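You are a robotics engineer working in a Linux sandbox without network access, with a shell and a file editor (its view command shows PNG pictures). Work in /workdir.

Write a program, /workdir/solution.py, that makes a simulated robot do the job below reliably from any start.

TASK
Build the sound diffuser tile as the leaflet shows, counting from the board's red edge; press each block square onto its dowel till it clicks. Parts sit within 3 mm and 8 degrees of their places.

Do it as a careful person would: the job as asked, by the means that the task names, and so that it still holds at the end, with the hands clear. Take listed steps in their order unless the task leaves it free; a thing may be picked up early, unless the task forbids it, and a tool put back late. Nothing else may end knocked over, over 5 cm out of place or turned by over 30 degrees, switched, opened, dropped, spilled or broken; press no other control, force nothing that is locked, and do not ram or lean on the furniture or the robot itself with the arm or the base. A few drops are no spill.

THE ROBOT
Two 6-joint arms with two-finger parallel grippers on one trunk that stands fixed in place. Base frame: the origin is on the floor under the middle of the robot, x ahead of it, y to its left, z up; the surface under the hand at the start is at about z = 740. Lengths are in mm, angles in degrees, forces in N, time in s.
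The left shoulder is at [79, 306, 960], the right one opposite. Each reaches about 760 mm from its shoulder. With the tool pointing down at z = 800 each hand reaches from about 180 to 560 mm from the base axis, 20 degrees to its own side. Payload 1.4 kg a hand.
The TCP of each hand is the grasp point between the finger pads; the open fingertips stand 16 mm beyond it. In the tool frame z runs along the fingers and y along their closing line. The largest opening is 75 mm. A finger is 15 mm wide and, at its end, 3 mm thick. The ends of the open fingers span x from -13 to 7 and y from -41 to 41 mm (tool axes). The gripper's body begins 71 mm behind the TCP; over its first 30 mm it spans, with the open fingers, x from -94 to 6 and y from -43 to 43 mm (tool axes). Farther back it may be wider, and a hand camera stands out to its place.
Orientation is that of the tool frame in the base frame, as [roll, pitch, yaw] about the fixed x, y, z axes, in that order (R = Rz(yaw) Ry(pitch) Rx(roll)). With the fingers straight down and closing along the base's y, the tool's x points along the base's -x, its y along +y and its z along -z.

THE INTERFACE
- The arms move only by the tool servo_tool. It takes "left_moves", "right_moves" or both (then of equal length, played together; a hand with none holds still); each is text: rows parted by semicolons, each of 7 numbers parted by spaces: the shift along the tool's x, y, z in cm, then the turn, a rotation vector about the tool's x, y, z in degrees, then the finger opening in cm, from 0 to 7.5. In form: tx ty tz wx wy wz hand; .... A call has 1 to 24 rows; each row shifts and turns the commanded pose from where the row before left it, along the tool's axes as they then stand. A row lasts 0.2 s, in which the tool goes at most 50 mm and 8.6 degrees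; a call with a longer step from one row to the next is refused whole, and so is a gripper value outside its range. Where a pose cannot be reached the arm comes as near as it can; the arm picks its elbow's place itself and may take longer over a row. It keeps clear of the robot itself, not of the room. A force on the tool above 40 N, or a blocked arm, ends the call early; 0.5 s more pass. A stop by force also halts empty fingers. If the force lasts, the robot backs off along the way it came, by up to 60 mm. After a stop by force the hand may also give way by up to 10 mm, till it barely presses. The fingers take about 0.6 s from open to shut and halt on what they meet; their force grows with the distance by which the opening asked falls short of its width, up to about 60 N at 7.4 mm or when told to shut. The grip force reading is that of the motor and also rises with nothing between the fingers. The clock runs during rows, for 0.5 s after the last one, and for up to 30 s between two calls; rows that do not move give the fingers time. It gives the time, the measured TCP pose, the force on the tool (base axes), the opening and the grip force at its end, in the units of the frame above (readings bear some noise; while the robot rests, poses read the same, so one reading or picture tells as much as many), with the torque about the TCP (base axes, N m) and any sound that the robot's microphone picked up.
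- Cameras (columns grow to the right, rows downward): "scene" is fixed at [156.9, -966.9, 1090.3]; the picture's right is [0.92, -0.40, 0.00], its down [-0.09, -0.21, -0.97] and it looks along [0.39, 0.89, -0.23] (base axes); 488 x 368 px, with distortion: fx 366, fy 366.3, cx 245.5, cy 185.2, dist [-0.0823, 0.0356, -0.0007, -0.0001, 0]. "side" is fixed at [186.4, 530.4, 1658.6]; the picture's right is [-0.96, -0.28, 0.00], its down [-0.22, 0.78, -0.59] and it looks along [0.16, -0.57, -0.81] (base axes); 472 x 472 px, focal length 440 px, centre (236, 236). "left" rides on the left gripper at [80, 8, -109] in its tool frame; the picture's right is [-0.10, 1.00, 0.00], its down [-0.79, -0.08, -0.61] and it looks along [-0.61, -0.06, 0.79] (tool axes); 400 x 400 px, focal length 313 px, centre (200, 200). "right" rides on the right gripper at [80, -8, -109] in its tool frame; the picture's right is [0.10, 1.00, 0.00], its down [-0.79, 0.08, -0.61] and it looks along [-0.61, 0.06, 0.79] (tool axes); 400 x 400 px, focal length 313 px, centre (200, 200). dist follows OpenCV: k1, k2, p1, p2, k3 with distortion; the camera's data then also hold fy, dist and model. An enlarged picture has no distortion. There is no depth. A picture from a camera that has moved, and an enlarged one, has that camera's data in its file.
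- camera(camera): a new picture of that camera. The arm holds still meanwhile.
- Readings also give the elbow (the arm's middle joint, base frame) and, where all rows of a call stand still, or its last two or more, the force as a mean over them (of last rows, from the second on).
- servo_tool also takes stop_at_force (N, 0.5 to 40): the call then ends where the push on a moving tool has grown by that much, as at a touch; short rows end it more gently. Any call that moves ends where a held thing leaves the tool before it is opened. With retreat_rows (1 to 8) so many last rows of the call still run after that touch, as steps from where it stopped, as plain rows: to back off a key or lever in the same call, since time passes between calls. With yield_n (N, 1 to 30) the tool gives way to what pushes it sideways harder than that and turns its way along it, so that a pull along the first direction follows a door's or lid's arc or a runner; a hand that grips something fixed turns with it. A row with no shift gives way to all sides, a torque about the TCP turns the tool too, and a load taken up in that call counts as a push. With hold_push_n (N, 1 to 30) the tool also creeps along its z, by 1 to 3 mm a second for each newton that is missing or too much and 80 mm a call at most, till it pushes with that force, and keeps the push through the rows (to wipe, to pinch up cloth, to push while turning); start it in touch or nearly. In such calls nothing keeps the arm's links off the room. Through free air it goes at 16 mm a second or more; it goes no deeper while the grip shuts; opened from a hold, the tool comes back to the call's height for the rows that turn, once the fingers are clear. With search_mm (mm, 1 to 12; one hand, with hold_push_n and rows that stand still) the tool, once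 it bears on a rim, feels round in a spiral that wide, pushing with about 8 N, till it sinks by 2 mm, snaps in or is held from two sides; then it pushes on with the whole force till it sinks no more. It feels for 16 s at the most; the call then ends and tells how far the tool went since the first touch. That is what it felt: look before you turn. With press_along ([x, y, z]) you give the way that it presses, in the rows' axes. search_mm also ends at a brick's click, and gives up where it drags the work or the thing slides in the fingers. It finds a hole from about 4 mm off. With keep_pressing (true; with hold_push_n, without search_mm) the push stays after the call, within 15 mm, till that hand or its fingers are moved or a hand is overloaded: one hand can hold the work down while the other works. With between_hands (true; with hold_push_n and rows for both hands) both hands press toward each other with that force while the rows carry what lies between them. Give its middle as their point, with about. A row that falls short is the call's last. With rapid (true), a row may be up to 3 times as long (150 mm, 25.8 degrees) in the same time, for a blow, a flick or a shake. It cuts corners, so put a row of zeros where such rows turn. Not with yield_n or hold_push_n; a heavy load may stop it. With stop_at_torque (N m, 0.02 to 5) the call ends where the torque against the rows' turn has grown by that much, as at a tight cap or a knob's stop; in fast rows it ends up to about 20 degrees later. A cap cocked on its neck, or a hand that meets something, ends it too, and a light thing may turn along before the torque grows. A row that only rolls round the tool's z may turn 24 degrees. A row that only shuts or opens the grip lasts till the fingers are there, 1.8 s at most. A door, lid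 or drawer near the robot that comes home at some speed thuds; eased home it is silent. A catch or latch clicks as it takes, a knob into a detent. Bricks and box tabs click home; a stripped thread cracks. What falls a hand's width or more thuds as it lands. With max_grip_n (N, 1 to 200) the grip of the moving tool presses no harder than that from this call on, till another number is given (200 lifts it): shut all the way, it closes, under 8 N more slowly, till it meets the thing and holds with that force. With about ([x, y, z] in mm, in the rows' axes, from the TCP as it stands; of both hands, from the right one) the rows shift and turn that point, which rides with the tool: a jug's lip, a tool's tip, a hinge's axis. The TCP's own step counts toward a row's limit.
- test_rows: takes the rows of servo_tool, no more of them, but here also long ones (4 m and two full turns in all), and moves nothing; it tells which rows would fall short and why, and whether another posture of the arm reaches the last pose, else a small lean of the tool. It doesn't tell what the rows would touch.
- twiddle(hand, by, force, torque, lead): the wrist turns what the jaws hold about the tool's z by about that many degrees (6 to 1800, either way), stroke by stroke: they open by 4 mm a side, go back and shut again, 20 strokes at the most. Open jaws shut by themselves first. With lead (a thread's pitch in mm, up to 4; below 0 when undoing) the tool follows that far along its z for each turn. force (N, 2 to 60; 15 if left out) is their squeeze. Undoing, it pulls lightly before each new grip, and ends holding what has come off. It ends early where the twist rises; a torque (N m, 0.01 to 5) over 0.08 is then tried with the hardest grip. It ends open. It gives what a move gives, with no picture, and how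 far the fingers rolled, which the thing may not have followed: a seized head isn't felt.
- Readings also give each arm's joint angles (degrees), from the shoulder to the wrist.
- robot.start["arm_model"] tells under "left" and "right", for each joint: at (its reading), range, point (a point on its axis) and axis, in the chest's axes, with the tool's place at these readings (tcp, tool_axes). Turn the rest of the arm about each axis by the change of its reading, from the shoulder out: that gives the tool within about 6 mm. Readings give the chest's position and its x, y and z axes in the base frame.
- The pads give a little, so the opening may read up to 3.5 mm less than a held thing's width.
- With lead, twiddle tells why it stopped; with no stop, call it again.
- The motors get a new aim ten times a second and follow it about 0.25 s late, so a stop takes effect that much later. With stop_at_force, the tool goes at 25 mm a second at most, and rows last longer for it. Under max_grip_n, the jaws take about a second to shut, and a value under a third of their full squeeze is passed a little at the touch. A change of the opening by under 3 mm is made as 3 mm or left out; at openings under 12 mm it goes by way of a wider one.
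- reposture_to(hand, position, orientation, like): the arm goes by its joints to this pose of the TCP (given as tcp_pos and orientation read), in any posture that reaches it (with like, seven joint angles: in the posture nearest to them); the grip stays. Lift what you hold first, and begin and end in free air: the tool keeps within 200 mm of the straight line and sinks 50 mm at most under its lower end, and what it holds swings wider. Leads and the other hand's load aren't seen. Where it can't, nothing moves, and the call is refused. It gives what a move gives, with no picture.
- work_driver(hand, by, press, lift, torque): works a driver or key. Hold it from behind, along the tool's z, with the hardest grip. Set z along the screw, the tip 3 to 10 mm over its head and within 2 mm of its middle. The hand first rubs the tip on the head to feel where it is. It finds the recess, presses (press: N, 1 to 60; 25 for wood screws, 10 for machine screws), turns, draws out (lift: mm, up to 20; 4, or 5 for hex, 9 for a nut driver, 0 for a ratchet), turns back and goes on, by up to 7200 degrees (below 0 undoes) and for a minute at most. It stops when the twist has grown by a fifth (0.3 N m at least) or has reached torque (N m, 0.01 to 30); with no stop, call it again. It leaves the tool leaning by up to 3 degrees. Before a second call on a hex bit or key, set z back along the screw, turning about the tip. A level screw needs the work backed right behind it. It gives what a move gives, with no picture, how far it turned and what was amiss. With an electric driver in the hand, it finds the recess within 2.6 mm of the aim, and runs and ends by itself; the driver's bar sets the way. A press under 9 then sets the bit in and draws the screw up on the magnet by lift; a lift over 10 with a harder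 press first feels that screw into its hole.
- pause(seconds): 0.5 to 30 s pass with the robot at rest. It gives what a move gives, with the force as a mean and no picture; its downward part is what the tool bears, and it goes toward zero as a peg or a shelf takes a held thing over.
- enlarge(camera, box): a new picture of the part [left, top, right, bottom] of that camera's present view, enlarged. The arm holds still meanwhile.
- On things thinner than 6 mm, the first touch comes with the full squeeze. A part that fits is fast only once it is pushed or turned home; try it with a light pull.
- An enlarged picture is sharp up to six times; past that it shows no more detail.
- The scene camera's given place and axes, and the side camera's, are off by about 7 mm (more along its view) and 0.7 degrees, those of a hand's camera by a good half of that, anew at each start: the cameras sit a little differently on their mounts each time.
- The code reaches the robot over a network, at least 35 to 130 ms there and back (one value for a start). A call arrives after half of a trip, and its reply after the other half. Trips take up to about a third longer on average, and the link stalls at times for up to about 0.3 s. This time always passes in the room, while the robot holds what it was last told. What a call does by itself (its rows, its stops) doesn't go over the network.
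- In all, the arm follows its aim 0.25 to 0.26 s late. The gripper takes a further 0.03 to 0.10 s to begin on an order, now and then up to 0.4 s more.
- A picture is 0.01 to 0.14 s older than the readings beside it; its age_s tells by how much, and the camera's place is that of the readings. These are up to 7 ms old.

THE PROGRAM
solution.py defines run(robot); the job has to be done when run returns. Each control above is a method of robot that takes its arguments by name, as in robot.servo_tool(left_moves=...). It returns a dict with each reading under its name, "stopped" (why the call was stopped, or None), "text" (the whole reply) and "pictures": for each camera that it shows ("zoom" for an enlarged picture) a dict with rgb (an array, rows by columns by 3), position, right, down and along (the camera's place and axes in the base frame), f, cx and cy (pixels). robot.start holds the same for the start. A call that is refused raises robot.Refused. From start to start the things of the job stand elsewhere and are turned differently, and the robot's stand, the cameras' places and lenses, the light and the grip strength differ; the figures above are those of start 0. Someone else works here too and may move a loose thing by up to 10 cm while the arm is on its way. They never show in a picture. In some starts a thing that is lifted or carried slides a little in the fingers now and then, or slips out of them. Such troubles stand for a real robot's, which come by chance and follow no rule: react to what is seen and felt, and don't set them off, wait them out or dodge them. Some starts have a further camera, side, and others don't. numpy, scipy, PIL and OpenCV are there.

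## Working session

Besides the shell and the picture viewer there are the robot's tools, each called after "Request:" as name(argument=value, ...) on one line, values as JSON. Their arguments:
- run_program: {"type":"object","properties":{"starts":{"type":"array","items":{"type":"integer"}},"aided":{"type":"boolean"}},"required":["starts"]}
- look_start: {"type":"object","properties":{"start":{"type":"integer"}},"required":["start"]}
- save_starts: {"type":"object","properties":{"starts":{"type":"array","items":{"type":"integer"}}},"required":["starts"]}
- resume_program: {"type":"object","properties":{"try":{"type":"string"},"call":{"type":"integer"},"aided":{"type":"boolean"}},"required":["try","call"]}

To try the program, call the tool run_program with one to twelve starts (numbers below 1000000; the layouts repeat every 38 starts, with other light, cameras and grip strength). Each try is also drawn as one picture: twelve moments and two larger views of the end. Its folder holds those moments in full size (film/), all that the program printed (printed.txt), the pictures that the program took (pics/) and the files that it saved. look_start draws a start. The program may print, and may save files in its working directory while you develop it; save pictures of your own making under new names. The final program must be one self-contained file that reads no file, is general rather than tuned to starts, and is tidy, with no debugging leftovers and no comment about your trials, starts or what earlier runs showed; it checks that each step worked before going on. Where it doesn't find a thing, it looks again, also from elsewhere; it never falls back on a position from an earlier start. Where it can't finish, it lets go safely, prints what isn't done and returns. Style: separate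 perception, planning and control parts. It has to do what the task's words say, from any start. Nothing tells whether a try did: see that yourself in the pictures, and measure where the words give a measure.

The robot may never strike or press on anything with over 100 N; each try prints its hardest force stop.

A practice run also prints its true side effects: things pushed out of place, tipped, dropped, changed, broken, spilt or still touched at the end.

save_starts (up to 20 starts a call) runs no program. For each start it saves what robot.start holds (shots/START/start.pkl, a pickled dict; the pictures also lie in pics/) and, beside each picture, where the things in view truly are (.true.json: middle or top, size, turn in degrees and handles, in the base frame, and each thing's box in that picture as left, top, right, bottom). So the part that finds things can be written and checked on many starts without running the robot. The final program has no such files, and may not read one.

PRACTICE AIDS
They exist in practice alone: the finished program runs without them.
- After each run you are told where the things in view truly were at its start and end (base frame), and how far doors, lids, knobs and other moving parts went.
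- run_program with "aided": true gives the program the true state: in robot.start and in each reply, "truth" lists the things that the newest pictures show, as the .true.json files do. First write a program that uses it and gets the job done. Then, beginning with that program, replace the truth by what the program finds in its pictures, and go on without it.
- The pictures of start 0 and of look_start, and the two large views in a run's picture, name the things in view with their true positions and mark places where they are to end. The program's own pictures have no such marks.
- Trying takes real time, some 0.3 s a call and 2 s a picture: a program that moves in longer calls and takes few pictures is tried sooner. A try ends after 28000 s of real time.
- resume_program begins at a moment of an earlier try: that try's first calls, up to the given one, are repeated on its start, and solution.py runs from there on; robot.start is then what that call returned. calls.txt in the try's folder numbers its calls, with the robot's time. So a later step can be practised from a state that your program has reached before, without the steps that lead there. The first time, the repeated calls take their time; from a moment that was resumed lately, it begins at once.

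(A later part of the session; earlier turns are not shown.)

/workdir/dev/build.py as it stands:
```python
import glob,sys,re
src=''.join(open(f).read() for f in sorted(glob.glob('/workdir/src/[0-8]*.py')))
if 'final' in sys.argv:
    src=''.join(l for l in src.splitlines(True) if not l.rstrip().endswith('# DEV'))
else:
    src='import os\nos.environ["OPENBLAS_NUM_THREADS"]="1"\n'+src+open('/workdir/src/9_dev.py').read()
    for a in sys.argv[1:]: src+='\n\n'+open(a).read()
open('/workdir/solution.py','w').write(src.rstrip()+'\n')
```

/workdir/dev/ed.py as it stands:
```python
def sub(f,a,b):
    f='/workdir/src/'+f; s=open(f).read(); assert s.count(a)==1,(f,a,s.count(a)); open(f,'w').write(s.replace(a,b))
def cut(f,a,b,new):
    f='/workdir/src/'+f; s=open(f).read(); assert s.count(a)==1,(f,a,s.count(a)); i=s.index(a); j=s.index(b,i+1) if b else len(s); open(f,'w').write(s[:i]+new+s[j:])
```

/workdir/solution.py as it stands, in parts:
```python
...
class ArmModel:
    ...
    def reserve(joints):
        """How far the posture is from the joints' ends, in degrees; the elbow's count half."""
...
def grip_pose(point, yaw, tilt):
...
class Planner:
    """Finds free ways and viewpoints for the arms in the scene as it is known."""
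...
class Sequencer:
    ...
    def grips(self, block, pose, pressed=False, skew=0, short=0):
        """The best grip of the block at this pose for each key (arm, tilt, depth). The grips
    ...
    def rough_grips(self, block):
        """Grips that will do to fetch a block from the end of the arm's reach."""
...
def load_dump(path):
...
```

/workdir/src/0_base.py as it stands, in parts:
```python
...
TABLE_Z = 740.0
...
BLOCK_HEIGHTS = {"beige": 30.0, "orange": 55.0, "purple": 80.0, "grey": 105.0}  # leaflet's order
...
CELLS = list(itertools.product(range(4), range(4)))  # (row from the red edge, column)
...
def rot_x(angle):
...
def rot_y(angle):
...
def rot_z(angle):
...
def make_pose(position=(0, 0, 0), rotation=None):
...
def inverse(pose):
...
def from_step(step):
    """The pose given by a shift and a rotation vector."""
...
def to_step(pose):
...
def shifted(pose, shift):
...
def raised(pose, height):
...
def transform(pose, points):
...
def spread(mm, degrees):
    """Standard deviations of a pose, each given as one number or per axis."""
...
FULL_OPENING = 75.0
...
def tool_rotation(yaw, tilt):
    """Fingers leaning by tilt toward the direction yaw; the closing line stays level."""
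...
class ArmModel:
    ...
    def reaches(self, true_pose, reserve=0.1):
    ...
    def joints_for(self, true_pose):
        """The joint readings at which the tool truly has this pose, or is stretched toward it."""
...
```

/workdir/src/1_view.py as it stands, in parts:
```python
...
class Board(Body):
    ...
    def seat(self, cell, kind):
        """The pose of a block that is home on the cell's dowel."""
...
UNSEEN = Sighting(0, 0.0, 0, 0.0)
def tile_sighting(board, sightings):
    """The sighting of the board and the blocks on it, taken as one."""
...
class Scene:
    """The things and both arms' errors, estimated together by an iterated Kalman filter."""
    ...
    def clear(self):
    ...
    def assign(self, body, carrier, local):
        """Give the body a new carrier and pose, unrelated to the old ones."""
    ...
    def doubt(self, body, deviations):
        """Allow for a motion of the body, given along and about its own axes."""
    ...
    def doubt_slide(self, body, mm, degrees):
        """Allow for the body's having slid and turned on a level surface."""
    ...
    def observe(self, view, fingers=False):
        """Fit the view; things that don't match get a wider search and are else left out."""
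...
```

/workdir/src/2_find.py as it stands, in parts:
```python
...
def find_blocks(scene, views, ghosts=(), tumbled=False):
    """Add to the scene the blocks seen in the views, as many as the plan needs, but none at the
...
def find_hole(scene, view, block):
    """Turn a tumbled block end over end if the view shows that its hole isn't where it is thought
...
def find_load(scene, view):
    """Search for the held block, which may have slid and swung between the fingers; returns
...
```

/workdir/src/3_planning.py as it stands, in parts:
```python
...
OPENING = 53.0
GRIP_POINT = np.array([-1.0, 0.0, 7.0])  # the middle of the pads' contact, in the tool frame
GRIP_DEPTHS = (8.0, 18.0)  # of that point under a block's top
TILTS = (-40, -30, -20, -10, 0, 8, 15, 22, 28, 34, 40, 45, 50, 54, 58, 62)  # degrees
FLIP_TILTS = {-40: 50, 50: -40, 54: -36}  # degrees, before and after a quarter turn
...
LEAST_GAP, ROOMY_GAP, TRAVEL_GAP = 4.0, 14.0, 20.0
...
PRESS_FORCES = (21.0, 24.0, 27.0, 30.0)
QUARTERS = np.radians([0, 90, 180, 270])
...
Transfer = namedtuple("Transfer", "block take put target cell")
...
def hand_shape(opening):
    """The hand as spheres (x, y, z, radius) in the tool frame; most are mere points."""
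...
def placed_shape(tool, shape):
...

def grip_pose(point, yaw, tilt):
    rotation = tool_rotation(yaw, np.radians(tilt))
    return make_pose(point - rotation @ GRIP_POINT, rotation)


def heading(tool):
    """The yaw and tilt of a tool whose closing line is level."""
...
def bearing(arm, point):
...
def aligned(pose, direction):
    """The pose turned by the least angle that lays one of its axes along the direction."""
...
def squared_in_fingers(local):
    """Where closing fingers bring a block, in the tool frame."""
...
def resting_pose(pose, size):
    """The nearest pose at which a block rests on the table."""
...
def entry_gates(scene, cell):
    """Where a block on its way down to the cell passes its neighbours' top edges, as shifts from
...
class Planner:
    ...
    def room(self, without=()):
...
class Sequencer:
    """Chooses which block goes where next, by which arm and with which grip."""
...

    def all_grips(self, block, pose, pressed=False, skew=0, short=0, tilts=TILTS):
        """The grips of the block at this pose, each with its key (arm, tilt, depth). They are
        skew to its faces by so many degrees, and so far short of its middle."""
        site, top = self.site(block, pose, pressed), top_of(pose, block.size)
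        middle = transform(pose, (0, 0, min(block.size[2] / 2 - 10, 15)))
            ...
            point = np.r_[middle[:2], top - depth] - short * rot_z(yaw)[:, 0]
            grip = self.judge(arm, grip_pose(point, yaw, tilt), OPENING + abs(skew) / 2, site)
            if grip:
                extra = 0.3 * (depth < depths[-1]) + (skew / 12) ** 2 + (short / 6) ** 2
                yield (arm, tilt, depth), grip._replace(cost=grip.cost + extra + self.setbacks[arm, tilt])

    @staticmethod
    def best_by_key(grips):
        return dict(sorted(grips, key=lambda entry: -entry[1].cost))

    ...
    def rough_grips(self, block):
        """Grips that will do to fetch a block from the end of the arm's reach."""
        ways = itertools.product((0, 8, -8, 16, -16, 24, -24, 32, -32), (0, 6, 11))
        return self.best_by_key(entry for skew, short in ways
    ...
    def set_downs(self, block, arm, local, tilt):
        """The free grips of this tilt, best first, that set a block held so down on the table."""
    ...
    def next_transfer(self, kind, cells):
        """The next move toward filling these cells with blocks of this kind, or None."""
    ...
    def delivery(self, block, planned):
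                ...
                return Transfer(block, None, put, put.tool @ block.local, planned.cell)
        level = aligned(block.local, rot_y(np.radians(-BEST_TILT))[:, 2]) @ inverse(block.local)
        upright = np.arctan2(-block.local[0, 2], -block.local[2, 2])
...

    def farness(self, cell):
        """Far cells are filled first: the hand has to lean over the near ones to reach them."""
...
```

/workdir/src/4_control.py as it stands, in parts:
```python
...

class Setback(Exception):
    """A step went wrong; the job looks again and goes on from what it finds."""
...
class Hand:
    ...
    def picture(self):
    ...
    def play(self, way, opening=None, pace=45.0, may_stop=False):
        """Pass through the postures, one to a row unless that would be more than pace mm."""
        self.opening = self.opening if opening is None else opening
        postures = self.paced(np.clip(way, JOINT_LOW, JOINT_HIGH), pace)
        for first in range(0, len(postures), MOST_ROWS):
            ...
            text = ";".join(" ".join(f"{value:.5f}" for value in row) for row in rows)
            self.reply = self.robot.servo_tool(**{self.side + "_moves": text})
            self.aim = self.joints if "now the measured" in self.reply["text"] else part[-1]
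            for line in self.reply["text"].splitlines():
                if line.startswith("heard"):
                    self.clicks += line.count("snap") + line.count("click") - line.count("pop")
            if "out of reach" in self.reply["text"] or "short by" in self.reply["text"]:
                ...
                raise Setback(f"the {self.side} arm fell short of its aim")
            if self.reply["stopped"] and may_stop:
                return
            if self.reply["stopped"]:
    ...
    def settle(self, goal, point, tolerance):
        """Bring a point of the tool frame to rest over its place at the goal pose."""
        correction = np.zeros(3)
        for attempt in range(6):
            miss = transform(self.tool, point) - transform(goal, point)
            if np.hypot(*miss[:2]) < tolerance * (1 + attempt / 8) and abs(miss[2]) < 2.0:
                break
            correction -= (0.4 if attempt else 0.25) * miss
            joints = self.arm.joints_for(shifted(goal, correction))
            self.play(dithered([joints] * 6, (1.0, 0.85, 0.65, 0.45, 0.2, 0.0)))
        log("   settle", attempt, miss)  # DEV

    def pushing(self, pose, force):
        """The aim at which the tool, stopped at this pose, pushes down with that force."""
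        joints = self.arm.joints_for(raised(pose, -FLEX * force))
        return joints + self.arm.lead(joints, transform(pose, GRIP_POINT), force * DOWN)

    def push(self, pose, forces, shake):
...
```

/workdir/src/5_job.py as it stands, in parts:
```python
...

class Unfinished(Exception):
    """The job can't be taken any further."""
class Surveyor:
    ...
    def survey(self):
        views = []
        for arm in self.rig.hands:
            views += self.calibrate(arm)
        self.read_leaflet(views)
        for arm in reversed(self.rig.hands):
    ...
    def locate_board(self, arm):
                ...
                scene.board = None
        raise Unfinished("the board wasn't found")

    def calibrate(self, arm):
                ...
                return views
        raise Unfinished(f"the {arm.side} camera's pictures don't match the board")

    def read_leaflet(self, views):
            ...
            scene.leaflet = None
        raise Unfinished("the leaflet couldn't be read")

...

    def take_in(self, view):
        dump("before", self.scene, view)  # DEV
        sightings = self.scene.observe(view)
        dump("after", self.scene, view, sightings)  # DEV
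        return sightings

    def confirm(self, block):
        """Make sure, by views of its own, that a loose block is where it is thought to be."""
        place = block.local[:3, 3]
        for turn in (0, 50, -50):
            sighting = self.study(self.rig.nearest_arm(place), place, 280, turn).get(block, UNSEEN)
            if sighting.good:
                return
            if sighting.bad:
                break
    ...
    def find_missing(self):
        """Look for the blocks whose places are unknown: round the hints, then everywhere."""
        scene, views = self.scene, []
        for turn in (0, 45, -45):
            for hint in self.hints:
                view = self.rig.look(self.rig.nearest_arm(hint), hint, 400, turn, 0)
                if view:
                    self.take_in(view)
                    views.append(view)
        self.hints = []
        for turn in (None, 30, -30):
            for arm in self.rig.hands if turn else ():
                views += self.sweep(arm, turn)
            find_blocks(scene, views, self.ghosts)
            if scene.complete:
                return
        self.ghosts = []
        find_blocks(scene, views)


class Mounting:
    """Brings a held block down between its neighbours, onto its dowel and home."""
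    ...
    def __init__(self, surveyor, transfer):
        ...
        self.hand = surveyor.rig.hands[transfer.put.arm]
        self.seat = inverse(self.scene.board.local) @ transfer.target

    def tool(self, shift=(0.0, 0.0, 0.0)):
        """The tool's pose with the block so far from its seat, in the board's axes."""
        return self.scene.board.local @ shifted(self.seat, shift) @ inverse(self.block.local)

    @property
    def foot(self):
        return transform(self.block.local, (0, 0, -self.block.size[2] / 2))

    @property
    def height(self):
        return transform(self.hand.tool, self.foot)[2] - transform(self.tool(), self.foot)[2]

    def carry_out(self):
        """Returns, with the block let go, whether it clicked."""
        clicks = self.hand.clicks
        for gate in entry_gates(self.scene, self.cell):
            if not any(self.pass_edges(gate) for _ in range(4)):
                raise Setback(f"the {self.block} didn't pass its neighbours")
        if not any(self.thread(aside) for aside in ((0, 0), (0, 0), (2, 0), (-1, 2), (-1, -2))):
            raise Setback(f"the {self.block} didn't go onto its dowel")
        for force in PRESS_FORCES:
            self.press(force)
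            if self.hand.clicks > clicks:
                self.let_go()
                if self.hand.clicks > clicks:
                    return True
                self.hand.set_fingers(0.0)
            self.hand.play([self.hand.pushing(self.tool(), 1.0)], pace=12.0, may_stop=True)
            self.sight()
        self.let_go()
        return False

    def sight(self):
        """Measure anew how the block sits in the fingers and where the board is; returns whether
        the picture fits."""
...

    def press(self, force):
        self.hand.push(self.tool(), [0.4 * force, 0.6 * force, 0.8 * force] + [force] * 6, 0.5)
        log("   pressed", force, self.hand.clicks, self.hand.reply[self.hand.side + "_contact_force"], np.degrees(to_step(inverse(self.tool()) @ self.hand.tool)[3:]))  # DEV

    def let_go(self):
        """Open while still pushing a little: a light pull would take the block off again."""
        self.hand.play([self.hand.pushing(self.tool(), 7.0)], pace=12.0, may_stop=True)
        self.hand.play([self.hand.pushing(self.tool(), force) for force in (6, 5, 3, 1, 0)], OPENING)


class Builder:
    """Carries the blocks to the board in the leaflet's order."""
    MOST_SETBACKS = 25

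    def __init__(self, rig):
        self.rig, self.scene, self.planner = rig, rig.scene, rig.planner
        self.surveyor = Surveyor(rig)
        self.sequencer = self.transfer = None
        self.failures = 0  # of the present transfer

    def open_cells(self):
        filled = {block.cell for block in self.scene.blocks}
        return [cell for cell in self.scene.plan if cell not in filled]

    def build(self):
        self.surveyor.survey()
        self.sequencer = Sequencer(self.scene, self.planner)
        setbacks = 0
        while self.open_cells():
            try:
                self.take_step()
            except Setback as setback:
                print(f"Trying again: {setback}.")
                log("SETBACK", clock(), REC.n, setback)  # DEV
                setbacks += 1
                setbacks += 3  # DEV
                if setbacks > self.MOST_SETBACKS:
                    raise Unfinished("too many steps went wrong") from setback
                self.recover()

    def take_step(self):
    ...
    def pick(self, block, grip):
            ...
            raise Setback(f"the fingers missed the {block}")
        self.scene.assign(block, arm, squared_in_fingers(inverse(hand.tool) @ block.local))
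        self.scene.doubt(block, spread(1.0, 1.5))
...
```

```bash
cd /workdir && python3 - <<'E'
import sys; sys.path.insert(0,'dev')
from ed import *
cut('3_planning.py','        level = aligned(block.local','    def farness','''        for turn in QUARTERS[[0, 1, 3, 2]]:
            top = rot_y(turn) @ block.local[:3, 2]
            tilt = np.arctan2(-top[0], -top[2])
            puts = self.set_downs(block, arm, block.local, tilt) if top[2] < -0.3 else []
            if puts:
                return Transfer(block, None, puts[0], puts[0].tool @ block.local, None)
        return None

''')
# ---------------- control
sub('4_control.py','''        self.opening = self.opening if opening is None else opening
''','''        loaded = self.holding and not opening
        self.opening = self.opening if opening is None else opening
''')
sub('4_control.py','''            if self.reply["stopped"] and may_stop:
''','''            if loaded and not self.holding:
                raise Setback(f"the block slipped from the {self.side} hand")
            if self.reply["stopped"] and may_stop:
''')
cut('4_control.py','        correction = np.zeros(3)','    def pushing','''        correction = np.zeros(3)
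        for attempt in range(7):
            miss = transform(self.tool, point) - transform(goal, point)
            if max(np.hypot(*miss[:2]), 0.7 * abs(miss[2])) < tolerance * (1 + (attempt / 5) ** 2):
                log("   settle", attempt, miss)  # DEV
                return
            if np.linalg.norm(miss) > 16:
                break
            correction -= (0.4 if attempt else 0.25) * miss
            joints = self.arm.joints_for(shifted(goal, correction))
            self.play(dithered([joints] * 6, (1.0, 0.85, 0.65, 0.45, 0.2, 0.0)))
        log("NOTE settle", attempt, miss)  # DEV
        raise Setback(f"the {self.side} hand doesn't come to its aim")

''')
# ---------------- job
sub('5_job.py','''        views = []
        for arm in self.rig.hands:
            views += self.calibrate(arm)
''','''        self.scene.clear()
        views = []
        for arm in self.rig.hands:
            views += self.calibrate(arm)
''')
s=open('src/5_job.py').read()
for t in ('"the board wasn','f"the {arm.side} camera','"the leaflet couldn'): assert 'Unfinished('+t in s; s=s.replace('Unfinished('+t,'Setback('+t)
open('src/5_job.py','w').write(s)
cut('5_job.py','    def take_in','    def confirm','''    def take_in(self, view):
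        """Update the scene from a view; returns the sightings."""
        scene, load = self.scene, self.scene.load(view.arm)
        dump("before", self.scene, view)  # DEV
        sightings = scene.observe(view)
        dump("after", self.scene, view, sightings)  # DEV
        if load and not sightings.get(load, UNSEEN).good and find_load(scene, view):
            raise Setback(f"the {load} has slid in the fingers")
        for block in scene.loose:
            if block.tumbled and sightings.get(block, UNSEEN).good and find_hole(scene, view, block):
                raise Setback(f"the {block} has its hole at the other end")
        return sightings

''')
cut('5_job.py','''        scene, views = self.scene, []
        for turn in (0, 45''','class Mounting','''        scene, views = self.scene, []
        for (turn, tilt), hint in itertools.product(((0, 0), (50, 10), (-50, 10), (0, -25)), self.hints):
            view = self.rig.look(self.rig.nearest_arm(hint), hint, 400, turn, tilt)
            if view:
                scene.observe(view)
                views.append(view)
                dump("hint", self.scene, view)  # DEV
        for turn in (None, 30, -30):
            for arm in self.rig.hands if turn else ():
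                views += self.sweep(arm, turn)
            find_blocks(scene, views, () if self.hints else self.ghosts, bool(self.hints))
            if scene.complete:
                self.hints = []
                return


''')
cut('5_job.py','''        self.seat = inverse(self''','    def sight','''        self.seat = inverse(self.scene.board.local) @ transfer.target
        self.lean = np.zeros(3)  # a turn of the aim that makes up for the arm's giving way

    def tool(self, shift=(0.0, 0.0, 0.0)):
        """The tool's pose with the block so far from its seat, in the board's axes."""
        return self.scene.board.local @ shifted(self.seat, shift) @ inverse(self.block.local)

    @property
    def foot(self):
        return transform(self.block.local, (0, 0, -self.block.size[2] / 2))

    @property
    def height(self):
        return transform(self.hand.tool, self.foot)[2] - transform(self.tool(), self.foot)[2]

    def carry_out(self):
        """Ends with the block clicked home and let go."""
        clicks = self.hand.clicks
        for gate in entry_gates(self.scene, self.cell):
            if not any(self.pass_edges(gate) for _ in range(4)):
                raise Setback(f"the {self.block} didn't pass its neighbours")
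        if not any(self.thread(aside) for aside in ((0, 0), (0, 0), (2, 0), (-1, 2), (-1, -2))):
            raise Setback(f"the {self.block} didn't go onto its dowel")
        for force in PRESS_FORCES:
            rest = self.press(force)
            if self.hand.clicks > clicks:
                self.let_go(rest)
                if self.hand.clicks > clicks:
                    return
                self.hand.set_fingers(0.0)
            self.hand.play([self.hand.pushing(rest, 1.0)], pace=12.0, may_stop=True)
            self.sight()
            self.lean += to_step(inverse(rest) @ self.tool())[3:]
        raise Setback(f"the {self.block} didn't click")

''')
cut('5_job.py','    def press(self',None,'''    def press(self, force):
        """Press the block down; returns the tool's pose there, as it would be without the push."""
        pivot = make_pose(self.foot)
        aim = self.tool() @ pivot @ from_step(np.r_[0, 0, 0, self.lean]) @ inverse(pivot)
        self.hand.push(aim, [0.4 * force, 0.6 * force, 0.8 * force] + [force] * 6, 0.5)
        log("   pressed", force, self.hand.clicks, self.hand.reply[self.hand.side + "_contact_force"], np.degrees(to_step(inverse(self.tool()) @ self.hand.tool)[3:]))  # DEV
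        return raised(self.hand.tool, -self.height)

    def let_go(self, rest):
        """Open while still pushing a little: a light pull would take the block off again."""
        self.hand.play([self.hand.pushing(rest, 7.0)], pace=12.0, may_stop=True)
        self.hand.play([self.hand.pushing(rest, force) for force in (6, 5, 3, 1, 0)], OPENING)


class Builder:
    """Carries the blocks to the board in the leaflet's order."""
    MOST_SETBACKS, MOST_STEPS = 40, 160

    def __init__(self, rig):
        self.rig, self.scene, self.planner = rig, rig.scene, rig.planner
        self.surveyor = Surveyor(rig)
        self.sequencer = self.transfer = None
        self.failures = 0  # of the present transfer

    def open_cells(self):
        filled = {block.cell for block in self.scene.blocks}
        return [cell for cell in self.scene.plan or CELLS if cell not in filled]

    def build(self):
        setbacks, upset = 0, True
        for _ in range(self.MOST_STEPS):
            try:
                if upset:
                    self.recover()
                    upset = False
                if not self.open_cells():
                    self.check_tile()
                    return
                self.take_step()
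            except Setback as setback:
                print(f"Trying again: {setback}.")
                log("SETBACK", clock(), REC.n, setback)  # DEV
                setbacks, upset = setbacks + 1, True
                setbacks += 2  # DEV
                if setbacks > self.MOST_SETBACKS:
                    break
        raise Unfinished("too many steps went wrong")

    def take_step(self):
        """Survey the table, deliver the block that is held, or else pick up the next one."""
        held = [block for block in self.scene.blocks if block not in self.scene.resting]
        if self.sequencer is None:
            self.surveyor.survey()
            self.sequencer = Sequencer(self.scene, self.planner)
        elif held:
            self.deliver(held[0])
        else:
            self.transfer = None
            if not self.scene.complete:
                self.surveyor.find_missing()
            self.transfer, self.failures = self.choose_transfer(), 0
            self.pick(self.transfer.block, self.transfer.take)

    def choose_transfer(self):
        cells = self.open_cells()
        kind = min((self.scene.plan[cell] for cell in cells), key=BLOCK_HEIGHTS.get)
        transfer = self.sequencer.next_transfer(
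            kind, [cell for cell in cells if self.scene.plan[cell] == kind])
        if transfer is None:
            dump("stuck", self.scene, self.rig.hands[self.scene.arms["left"]].picture())  # DEV
            for block in self.scene.loose:
                self.surveyor.confirm(block)
            raise Unfinished(f"no {kind} block can be brought to the board")
        log("TRANSFER", clock(), REC.n, transfer.block, transfer.block.local[:2, 3], transfer.take.arm.side, np.degrees(heading(transfer.take.tool)), transfer.cell or transfer.target[:2, 3], np.degrees(heading(transfer.put.tool)))  # DEV
        return transfer

    def inspect(self, grip, target, distance):
        """Look at the target with the tool headed much as for the grip."""
        yaw, tilt = np.degrees(heading(grip.tool))
        return self.surveyor.study(grip.arm, target, distance,
                                   yaw - np.degrees(bearing(grip.arm, target)), np.clip(tilt, 0, 30))

    def pick(self, block, grip):
        arm, hand = grip.arm, self.rig.hands[grip.arm]
        hold = inverse(block.local) @ grip.tool
        sightings = self.inspect(grip, block.local[:3, 3], 240)
        for other in self.scene.loose:
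            sighting = sightings.get(other, UNSEEN)
            if sighting.bad or (other is block and not sighting.good):
                self.surveyor.confirm(other)
        self.rig.go_above(arm, self.free_grip(block, hold, grip), grip.opening)
        hover = raised(block.local @ hold, 42.0)
        hand.slide(hover, 25.0, 0.5)
        hand.settle(hover, GRIP_POINT, 6.0)
        if self.surveyor.take_in(hand.picture()).get(block, UNSEEN).doubtful:
            raise Setback(f"the {block} isn't under the fingers")
        tool = self.free_grip(block, hold, grip)
        hand.slide(tool, 12.0, 0.7)
        hand.settle(tool, GRIP_POINT, 2.0)
        hand.set_fingers(0.0)
        if not hand.holding:
            raise Setback(f"the fingers missed the {block}")
        self.scene.assign(block, arm, squared_in_fingers(inverse(hand.tool) @ block.local))
        self.scene.doubt(block, spread(1.0, 1.5))
        self.rig.rise(arm)

    def free_grip(self, block, hold, grip):
        """The tool's pose for this hold of the block as last seen, provided there is room."""
        tool = block.local @ hold
        gaps = self.planner.room((block, "unknown")).gaps(placed_shape(tool, hand_shape(grip.opening)))
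        if gaps.min() < LEAST_GAP - 2 or not grip.arm.reaches(tool):
            raise Setback(f"the {block} needs another grip")
        return tool

    def deliver(self, block):
        planned = self.transfer if self.failures < 4 else self.sequencer.delivery(block, None)
        if planned is None or self.failures > 8:
            raise Unfinished(f"the held {block} can't be put down")
        self.check_destination(planned)
        self.transfer = self.sequencer.delivery(block, planned)
        if self.transfer is None:
            raise Unfinished(f"there is no place for the held {block}")
        if self.transfer.cell:
            self.mount(self.transfer)
        else:
            self.set_down(self.transfer)

    def check_destination(self, transfer):
        """Look at the held block and at where it is to go."""
        block, board = transfer.block, self.scene.board
        for distance in (250, 320, 380):
            target = board.seat(transfer.cell, block.kind) if transfer.cell else transfer.target
            self.scene.doubt(block, spread(1.0, 1.5))
            sightings = self.inspect(transfer.put, np.r_[target[:2, 3], TABLE_Z + 20], distance)
            tile = tile_sighting(board, sightings)
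            log("   destination tile %d %.2f" % (tile.marks, tile.edges))  # DEV
            if transfer.cell and tile.edges < 0.6:
                self.scene.doubt_slide(board, 60.0, 15.0)
                self.surveyor.locate_board(block.carrier)
            elif sightings.get(block, UNSEEN).good:
                return
        if transfer.cell:
            raise Setback(f"the held {block} and its place aren't seen clearly")

    def mount(self, transfer):
        block, arm = transfer.block, transfer.put.arm
        self.rig.go_above(arm, transfer.put.tool)
        mounting = Mounting(self.surveyor, transfer)
        mounting.carry_out()
        log("   HOME")  # DEV
        self.scene.assign(block, self.scene.board, mounting.seat)
        self.scene.doubt_slide(block, 0.3, 1.0)
        self.scene.doubt_slide(self.scene.board, 1.5, 0.5)
        block.cell = transfer.cell
        self.sequencer.setbacks.clear()
        self.rig.rise(arm)

    def set_down(self, transfer):
        block, (arm, tool) = transfer.block, transfer.put[:2]
        hand = self.rig.hands[arm]
        self.rig.go_above(arm, tool)
        hand.slide(raised(tool, 6.0), 10.0, 0.5)
        hand.settle(raised(tool, 6.0), GRIP_POINT, 3.0)
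        hand.slide(raised(tool, -2.0), 3.0, 0.5)
        hand.set_fingers(min(FULL_OPENING, hand.width + 17))
        self.scene.assign(block, None, resting_pose(hand.tool @ block.local, block.size))
        self.scene.doubt_slide(block, 1.5, 3.0)
        block.detours += 1
        self.rig.rise(arm)

    def check_tile(self):
        """Look at the finished tile: every block has to show at its seat."""
        middle = self.scene.board.local[:3, 3] + (0, 0, 50)
        unseen = set(self.scene.blocks)
        for turn, arm in itertools.product((0, 40), self.rig.hands):
            sightings = self.surveyor.study(arm, middle, 330, turn * arm.sign, -10.0)
            log("NOTE final", arm.side, tile_sighting(self.scene.board, sightings), [(b.cell, s) for b, s in sightings.items() if s.bad and isinstance(b, Block)])  # DEV
            unseen = {block for block in unseen if sightings.get(block, UNSEEN).bad}
            if not unseen and tile_sighting(self.scene.board, sightings).edges > 0.6:
                return
        raise Unfinished("every block clicked, but the pictures of the tile don't match the leaflet")

    def recover(self):
        """Bring both hands into free air, and the scene into line with what they hold."""
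        self.failures += 1
        if self.transfer:
            arm, tool = self.transfer.put[:2]
            self.sequencer.setbacks.update((self.transfer.block, self.transfer.cell,
                                            (arm, round(np.degrees(heading(tool)[1])))))
        for arm, hand in self.rig.hands.items():
            block = self.scene.load(arm)
            if block and not hand.holding:
                self.surveyor.forget(block, hand.tool[:3, 3])
            if hand.opening == 0 and not self.scene.load(arm):
                hand.set_fingers(OPENING)
            self.rig.rise(arm)
            hand.anchor()

    def withdraw(self):
        """Put down what is still held and take both hands out of the way."""
        for _ in range(3):
            try:
                self.recover()
                for block in filter(None, map(self.scene.load, self.rig.hands)):
                    self.let_down(block)
                for arm in self.rig.hands:
                    self.rig.park(arm)
                return
            except Setback as setback:
                print(f"While withdrawing: {setback}.")

    def let_down(self, block):
        """Set the held block on a free spot, or else back where it was taken from."""
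        self.set_down(self.sequencer.delivery(block, None)
                      or Transfer(block, None, self.last_take, None, None))


def run(robot):
    robot = Recorder(robot)  # DEV
    builder = Builder(Rig(robot, Scene(robot.start)))
    try:
        builder.build()
        print("The tile is built: every block clicked onto its dowel.")
    except Unfinished as reason:
        cells = ", ".join(f"row {row + 1} column {column + 1}" for row, column in builder.open_cells())
        print(f"Not finished: {reason}. Without a block, counting from the red edge: {cells or 'none'}.")
    finally:
        builder.withdraw()
''')
sub('5_job.py','self.sequencer = self.transfer = None','self.sequencer = self.transfer = self.last_take = None')
sub('5_job.py','''        self.scene.assign(block, arm, squared''','''        self.last_take = grip._replace(tool=tool)
        self.scene.assign(block, arm, squared''')
sub('4_control.py','''            self.reply = self.robot.servo_tool(**{self.side + "_moves": text})
''','''            try:
                self.reply = self.robot.servo_tool(**{self.side + "_moves": text})
            except self.robot.Refused as refusal:
                raise Setback(f"a move of the {self.side} arm was refused") from refusal
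''')
E
python3 dev/build.py; (python3 dev/t2.py $(seq 0 2 37) > /tmp/a.txt 2>&1 &  python3 dev/t2.py $(seq 1 2 37) > /tmp/b.txt 2>&1; wait); sort -n /tmp/a.txt /tmp/b.txt
```

```text
0 bR15 bR15 bR15 *bL28 bR8 oR15 oR8 oR22 *gR22 *oR58 oR8 pR22 *pL15 pR28 *gL22 *pR40 pR22 gR22 gR22 gR15 gR40 t15/3.1
1 bR15 bR0 bL22 *bR-40 bR8 oR15 oR8 oR8 oR40 pL15 pR8 pL22 gR15 gR8 gL15 gR15 t7/1.7
2 bR15 bR15 bR22 bL8 oR15 oR15 oL15 oL15 pL15 pR8 pL28 gR15 gR22 gL15 gL22 t5/0.7
3 bR15 bR22 bR8 bL22 oR15 oL15 oR8 oL8 pL15 pR8 pR22 gR15 gL28 gL15 gR45 t5/0.7
4 bR15 bR15 bR28 bL34 oR15 oR8 oR15 oL28 pR22 pR8 *pL22 pR28 gR15 gR22 gL22 gR15 t6/0.8
5 bR15 bR15 bR28 bL15 oR15 oR15 oR8 oL8 pL22 pR8 pL34 gR15 gR15 gL15 gR22 t5/0.7
6 bR15 bR15 bR8 bL15 oR15 oR8 oL15 oR15 pL15 pR8 pL22 gR15 gR22 gL15 gL22 t6/0.9
7 bL15 bR15 bL8 bR15 oL22 oL28 oL15 oL8 pL22 pL15 pR28 gL28 gL22 gR15 gR34 t5/0.6
8 bR22 bR8 *bL15 bR15 bL28 oR15 oR8 oR15 oL34 pR22 pR15 *pL22 pR22 gR22 gR22 gL22 gR40 t6/0.7
9 bR22 bR28 bR28 bR8 oR22 oR15 oL28 oR28 pR28 pR45 *pL28 pR28 gR28 gR28 gR15 *gL40 gR15 t8/1.9
10 bR22 bL22 bR8 bL15 oR15 oR8 oL8 oR28 pL22 pR8 pR22 gR28 gR28 gL15 gL34 t6/0.8
11 bR15 bR15 bR22 *bL45 bR8 oR15 oR15 oR0 oR22 pR15 pL28 *gR15 pR22 gR28 gR15 gR15 gR34 t7/0.8
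12 bR22 bR22 bR8 bR8 oR15 oR8 oR15 oL8 pL22 pR8 pR22 gR28 gR28 gL15 gL34 t6/0.9
13 bR15 bR8 bL15 bL15 oR15 oR15 oR8 oL0 pL15 pR8 pL22 gR15 gR15 gR34 *gL54 gR15 t12/5.7
14 bR15 bR15 bR15 bR34 oR15 oR15 oR8 oR28 pR28 pR8 *pL15 pR22 gR22 gR22 gR15 *gL50 gR15 t15/6.5
15 bR15 bR8 bR15 *gR22 bR34 oR15 oR8 oR22 oL28 pR22 pR8 *pL28 pR22 gR15 gR22 gL22 gR34 t8/0.9
16 bL15 bR0 bR0 bR0 oR15 oR8 oL15 oL15 pL15 pR8 pL22 gR15 gR15 gL15 gL15 t8/1.0
17 bL22 bL15 bR15 bR8 oR28 oR22 oL8 oL0 pL40 pR15 pL22 gR34 gL28 gR15 gL15 t8/1.2
18 bR15 bR8 bR15 bR8 oR15 oR8 oR15 oR28 pR15 pR8 *pL22 pR22 gR15 gR22 gL28 gR22 t6/1.1
19 bR22 bR28 bR8 *bL22 bR15 oR22 oR15 oL28 *oL50 oR8 pR28 pR28 *gR22 pR22 gR28 gR28 gL28 gR15 t8/1.0
20 bR22 bR22 bR15 *bL50 bR15 oR22 oR15 oR28 *oL15 oR28 pR28 pR15 *pL15 pR28 gR28 gR28 gL40 gR40 t11/2.6
21 bR22 bL28 bR8 bL8 oR15 oR8 oL15 oL28 pL22 pR8 pL28 gR28 gR28 gL22 gR15 t5/0.9
22 bR22 bR28 *gL22 *bL34 bR15 *gR15 *gR45 bR22 oR22 oR15 oR15 *oL50 oR8 pR28 pR15 pR22 gR28 gR28 gL34 gR34 t14/4.5
23 bL34 bL22 bR0 bL15 oR28 oR34 oL15 FAIL orange[array([ 762., -205.])] t10/7.7
24 bR15 bR22 *oL15 bR22 *bR50 bR8 oR15 oL15 oR8 oL15 pR15 pR28 pR22 gR15 gR8 gL15 gR34 t8/1.5
25 bL28 bR22 bL0 bR15 oR34 oL28 oL8 oR28 pL34 pL28 pL28 gL40 gL34 gR22 *gR34 gL15 t6/0.7
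26 bL15 bL15 bL0 bL8 oR22 oL28 oL15 oR22 pR22 pL15 pR22 gL34 gL22 gR15 gR28 t6/0.7
27 bL15 bR15 bR8 bL8 oR15 oR8 oL15 oR15 pL15 pR8 pL22 gR15 gL34 gR15 gL15 t7/0.8
28 bR22 bR22 bR8 bL15 oR15 oL15 oR8 oL28 pL28 pR8 pR22 gR28 gR22 gL15 *gL50 gR15 t7/0.8
29 bR15 bR8 bR8 bR0 oR15 oL15 oR15 oL15 pL22 pR8 pL28 gR15 gL28 gL15 gR15 t6/0.8
30 bL15 bR15 bL22 bL15 oR22 oR22 oL15 oL8 pR15 pL15 pL22 gL34 gL28 gR15 gR28 t6/0.9
31 bR15 bR15 bR22 bL22 oR15 oR8 oL28 oL22 pL15 pL34 *pR50 pR22 gR15 gR22 gL15 gR15 t8/1.5
32 bR15 bR15 bR28 bL15 oR22 oL15 *oL50 oR8 *gR15 oR34 pR22 pR8 pR28 gR28 gR22 gL22 gR15 t9/1.4
33 bR15 bR8 bR15 *gR15 bR22 oR15 oR8 oL22 oR22 pR22 pR8 pR22 gR22 gR22 gL28 gR15 t6/0.7
34 bR15 bR8 bR8 bL22 oR15 oR8 oR15 oL15 pL15 pR8 pL22 gR15 gR22 gL15 gL22 t7/1.0
35 bR15 bR15 bR34 *oL40 *bL0 bR0 oR15 oR8 oR8 oL15 pL15 pR8 pL22 gR15 gR15 gL15 gR22 t9/1.3
36 bL22 bL15 bR15 bR15 oR22 oL28 oL15 *oR54 oR22 pL22 pR22 pL22 gR34 gL28 gR15 gL15 t10/4.0
37 bR34 bL22 bR15 bR22 oR22 oR22 oL15 oL15 pL34 pR22 pL40 gR40 gR40 gL22 *gL50 gR15 t13/6.1
```

```bash
cd /workdir && cat > /tmp/p.py <<'E'
import sys,glob; sys.path.insert(0,'/workdir')
from solution import *
for run in ('011_start23','014_start0'):
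    sc,v=load_dump(sorted(glob.glob(f'/workdir/runs/{run}/dump/*survey*'))[-1]); pl=Planner(sc); sq=Sequencer(sc,pl)
    b=max((b for b in sc.blocks if b.kind=='orange'),key=lambda b:b.local[0,3]); arm=sc.arms['right']
    print(b.local[:3,3],np.degrees(np.arctan2(b.local[1,0],b.local[0,0])),'bearing',np.degrees(bearing(arm,b.local[:3,3])),'leaflet',sc.leaflet.local[:3,3])
    print(len(sq.grips(b,b.local)),[(k[1:],round(g.cost,1),round(np.degrees(heading(g.tool)[0]))) for k,g in sq.rough_grips(b).items()])
    site=sq.site(b,b.local,False)
    for tilt in (50,58,62,66,70):
      for yaw in (-10,0,10,20,30,40):
        t=grip_pose(np.r_[b.local[:2,3],787],np.radians(yaw),tilt); g=site.room.gaps(placed_shape(t,hand_shape(60)))
        r=arm.reserve(arm.joints_for(t))
        if r>0.1: print('  ',tilt,yaw,'res %.1f %.1f'%(r,arm.reserve(arm.joints_for(raised(t,34)))),{str(n)[:18]:round(x) for n,x in zip(site.room.names,g) if x<10})
E
python3 /tmp/p.py
```

```text
[ 762.2 -204.   767.5] -11.787789474509504 bearing 7.788767018715606 leaflet [728.2  47.2 872.7]
0 []
   62 -10 res 1.1 1.2 {'table': 3, '<solution.Leaflet ': -1, 'orange block': 3}
   62 0 res 4.9 5.0 {'table': 3, '<solution.Leaflet ': -2, 'orange block': -9}
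   62 10 res 5.6 5.7 {'table': 3, '<solution.Leaflet ': -2, 'orange block': -18}
   62 20 res 3.7 3.8 {'table': 3, '<solution.Leaflet ': -1, 'orange block': -4}
   66 -10 res 5.8 6.3 {'table': -8, '<solution.Leaflet ': -2, 'orange block': 2}
   66 0 res 8.7 9.2 {'table': -8, '<solution.Leaflet ': -2, 'orange block': -14}
   66 10 res 9.3 9.7 {'table': -8, '<solution.Leaflet ': -2, 'orange block': -19}
   66 20 res 7.7 8.2 {'table': -8, '<solution.Leaflet ': 2, 'orange block': -6}
   66 30 res 3.4 4.0 {'table': -8, '<solution.Leaflet ': 7}
   70 -10 res 8.8 9.6 {'table': -18, '<solution.Leaflet ': -2, 'orange block': 0}
   70 0 res 11.4 12.1 {'table': -18, '<solution.Leaflet ': -2, 'orange block': -15}
   70 10 res 11.9 12.6 {'table': -18, '<solution.Leaflet ': -2, 'orange block': -23}
   70 20 res 10.5 11.3 {'table': -18, '<solution.Leaflet ': 3, 'orange block': -7}
   70 30 res 6.8 7.7 {'table': -18, 'orange block': 8}
[ 490.8 -294.7  767.5] 65.60156187335302 bearing 0.7108193440799748 leaflet [ 719.9 -136.7  872.8]
29 [((-40, 18.0), np.float64(20.6), -114), ((-30, 18.0), np.float64(2.4), 74), ((-20, 18.0), np.float64(1.0), 66), ((-40, 8.0), np.float64(12.0), -114), ((-30, 8.0), np.float64(2.4), 74), ((58, 8.0), np.float64(2.3), -16), ((40, 18.0), np.float64(0.5), -24), ((54, 8.0), np.float64(2.0), -16), ((-20, 8.0), np.float64(1.3), 66), ((-10, 18.0), np.float64(0.5), 66), ((54, 18.0), np.float64(1.7), -16), ((50, 18.0), np.float64(1.4), -16), ((-10, 8.0), np.float64(0.8), 66), ((0, 18.0), np.float64(0.2), 66), ((50, 8.0), np.float64(1.4), -24), ((45, 18.0), np.float64(0.7), -24), ((40, 8.0), np.float64(0.8), -24), ((34, 18.0), np.float64(0.3), -24), ((45, 8.0), np.float64(1.0), -24), ((8, 18.0), np.float64(0.0), 66), ((0, 8.0), np.float64(0.5), 66), ((34, 8.0), np.float64(0.6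), -24), ((28, 8.0), np.float64(0.4), 66), ((28, 18.0), np.float64(0.1), -24), ((22, 18.0), np.float64(0.0), 66), ((15, 18.0), np.float64(0.0), 66), ((8, 8.0), np.float64(0.3), 66), ((22, 8.0), np.float64(0.3), 66), ((15, 8.0), np.float64(0.3), 66)]
   50 -10 res 37.6 38.8 {}
   50 0 res 36.9 38.0 {'purple block': 6, 'beige block': 7}
   50 10 res 37.5 38.7 {'purple block': -2, 'beige block': 5}
   50 20 res 39.6 40.8 {'purple block': 0, 'beige block': 5}
   50 30 res 43.1 44.4 {'purple block': 4}
   50 40 res 46.9 46.2 {'grey block': 4, 'purple block': 9}
   58 -10 res 31.4 31.7 {}
   58 0 res 30.5 30.8 {'purple block': 6, 'beige block': -11}
   58 10 res 31.2 31.6 {'purple block': -2, 'beige block': -16}
   58 20 res 33.5 33.9 {'purple block': -5, 'beige block': -16}
   58 30 res 37.4 37.9 {'purple block': -2, 'beige block': 5}
   58 40 res 42.9 43.7 {'grey block': 4, 'purple block': 0}
   62 -10 res 25.7 28.7 {'table': 3}
   62 0 res 23.9 27.8 {'table': 3, 'purple block': 7, 'beige block': -13}
   62 10 res 25.4 28.6 {'table': 3, 'purple block': -3, 'beige block': -23}
   62 20 res 30.1 31.0 {'table': 3, 'purple block': -9, 'beige block': -20}
   62 30 res 35.0 35.2 {'table': 3, 'purple block': -6, 'beige block': 3}
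   62 40 res 40.8 41.1 {'table': 3, 'grey block': 4, 'purple block': -3}
   66 -10 res 16.2 25.5 {'table': -8}
   66 0 res 14.4 23.8 {'table': -8, 'purple block': 7, 'beige block': -14}
   66 10 res 16.0 25.2 {'table': -8, 'purple block': -2, 'beige block': -24}
   66 20 res 20.8 28.5 {'table': -8, 'purple block': -12, 'beige block': -21}
   66 30 res 29.3 32.7 {'table': -8, 'purple block': -10, 'beige block': 2}
   66 40 res 38.9 38.8 {'table': -8, 'grey block': 5, 'purple block': -8}
   70 -10 res 6.7 15.7 {'table': -18}
   70 0 res 4.8 14.0 {'table': -18, 'purple block': 7, 'beige block': -14}
   70 10 res 6.4 15.5 {'table': -18, 'purple block': -3, 'beige block': -27}
   70 20 res 11.3 20.1 {'table': -18, 'purple block': -12, 'beige block': -22}
   70 30 res 19.9 28.1 {'table': -18, 'purple block': -13, 'beige block': 1}
   70 40 res 32.8 36.1 {'table': -18, 'grey block': 7, 'purple block': -12}
```

```bash
cd /workdir && python3 - <<'E'
import sys; sys.path.insert(0,'dev')
from ed import *
sub('3_planning.py','54, 58, 62)','54, 58, 61)')
sub('3_planning.py','''def grip_pose(point, yaw, tilt):
    rotation = tool_rotation(yaw, np.radians(tilt))
''','''def grip_pose(point, yaw, tilt, cant):
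    rotation = rot_z(yaw) @ rot_x(np.radians(cant)) @ tool_rotation(0.0, np.radians(tilt))
''')
cut('3_planning.py','    def all_grips','        site, top = ','''    def all_grips(self, block, pose, pressed=False, tilts=TILTS, skew=0, cant=0, short=0):
        """The grips of the block at this pose, each with its key (arm, tilt, depth). They are
        skew to its faces and canted sideways by so many degrees, and so far short of its middle."""
''')
sub('3_planning.py','grip_pose(point, yaw, tilt), OPENING + abs(skew) / 2','grip_pose(point, yaw, tilt, cant), OPENING + abs(skew) / 2')
sub('3_planning.py','(skew / 12) ** 2 + (short / 6) ** 2','(skew / 12) ** 2 + (cant / 6) ** 2 + (short / 6) ** 2')
cut('3_planning.py','        ways = itertools.product((0, 8, -8, 16','    @staticmethod\n    def pair','''        ways = itertools.product((0, 10, -10, 20, -20, 30, -30), (0, 7, -7, 13, -13), (0, 6, 11))
        return self.best_by_key(entry for way in ways for entry in
                                self.all_grips(block, block.local, False, TILTS[-4:], *way))

''')
E
python3 dev/build.py; sed -i '/site=sq.site/,$d; s/,.014_start0.)/,)/' /tmp/p.py; python3 /tmp/p.py; python3 dev/t2.py 23 0
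```

```text
[ 762.2 -204.   767.5] -11.787789474509504 bearing 7.788767018715606 leaflet [728.2  47.2 872.7]
0 [((61, 8.0), np.float64(21.9), 18)]
23 bL34 bL22 bR0 bL15 oR28 oR34 oL15 *oR59 oR28 pL34 pR28 *pL54 pR22 gR40 gL40 gL15 gR15 t11/4.6
0 bR15 bR15 bR15 *bL28 bR8 oR15 oR8 oR22 *gR22 *oR58 oR8 pR22 *pL15 pR28 *gL22 *pR40 pR22 gR22 gR22 gR15 gR40 t19/3.9
```

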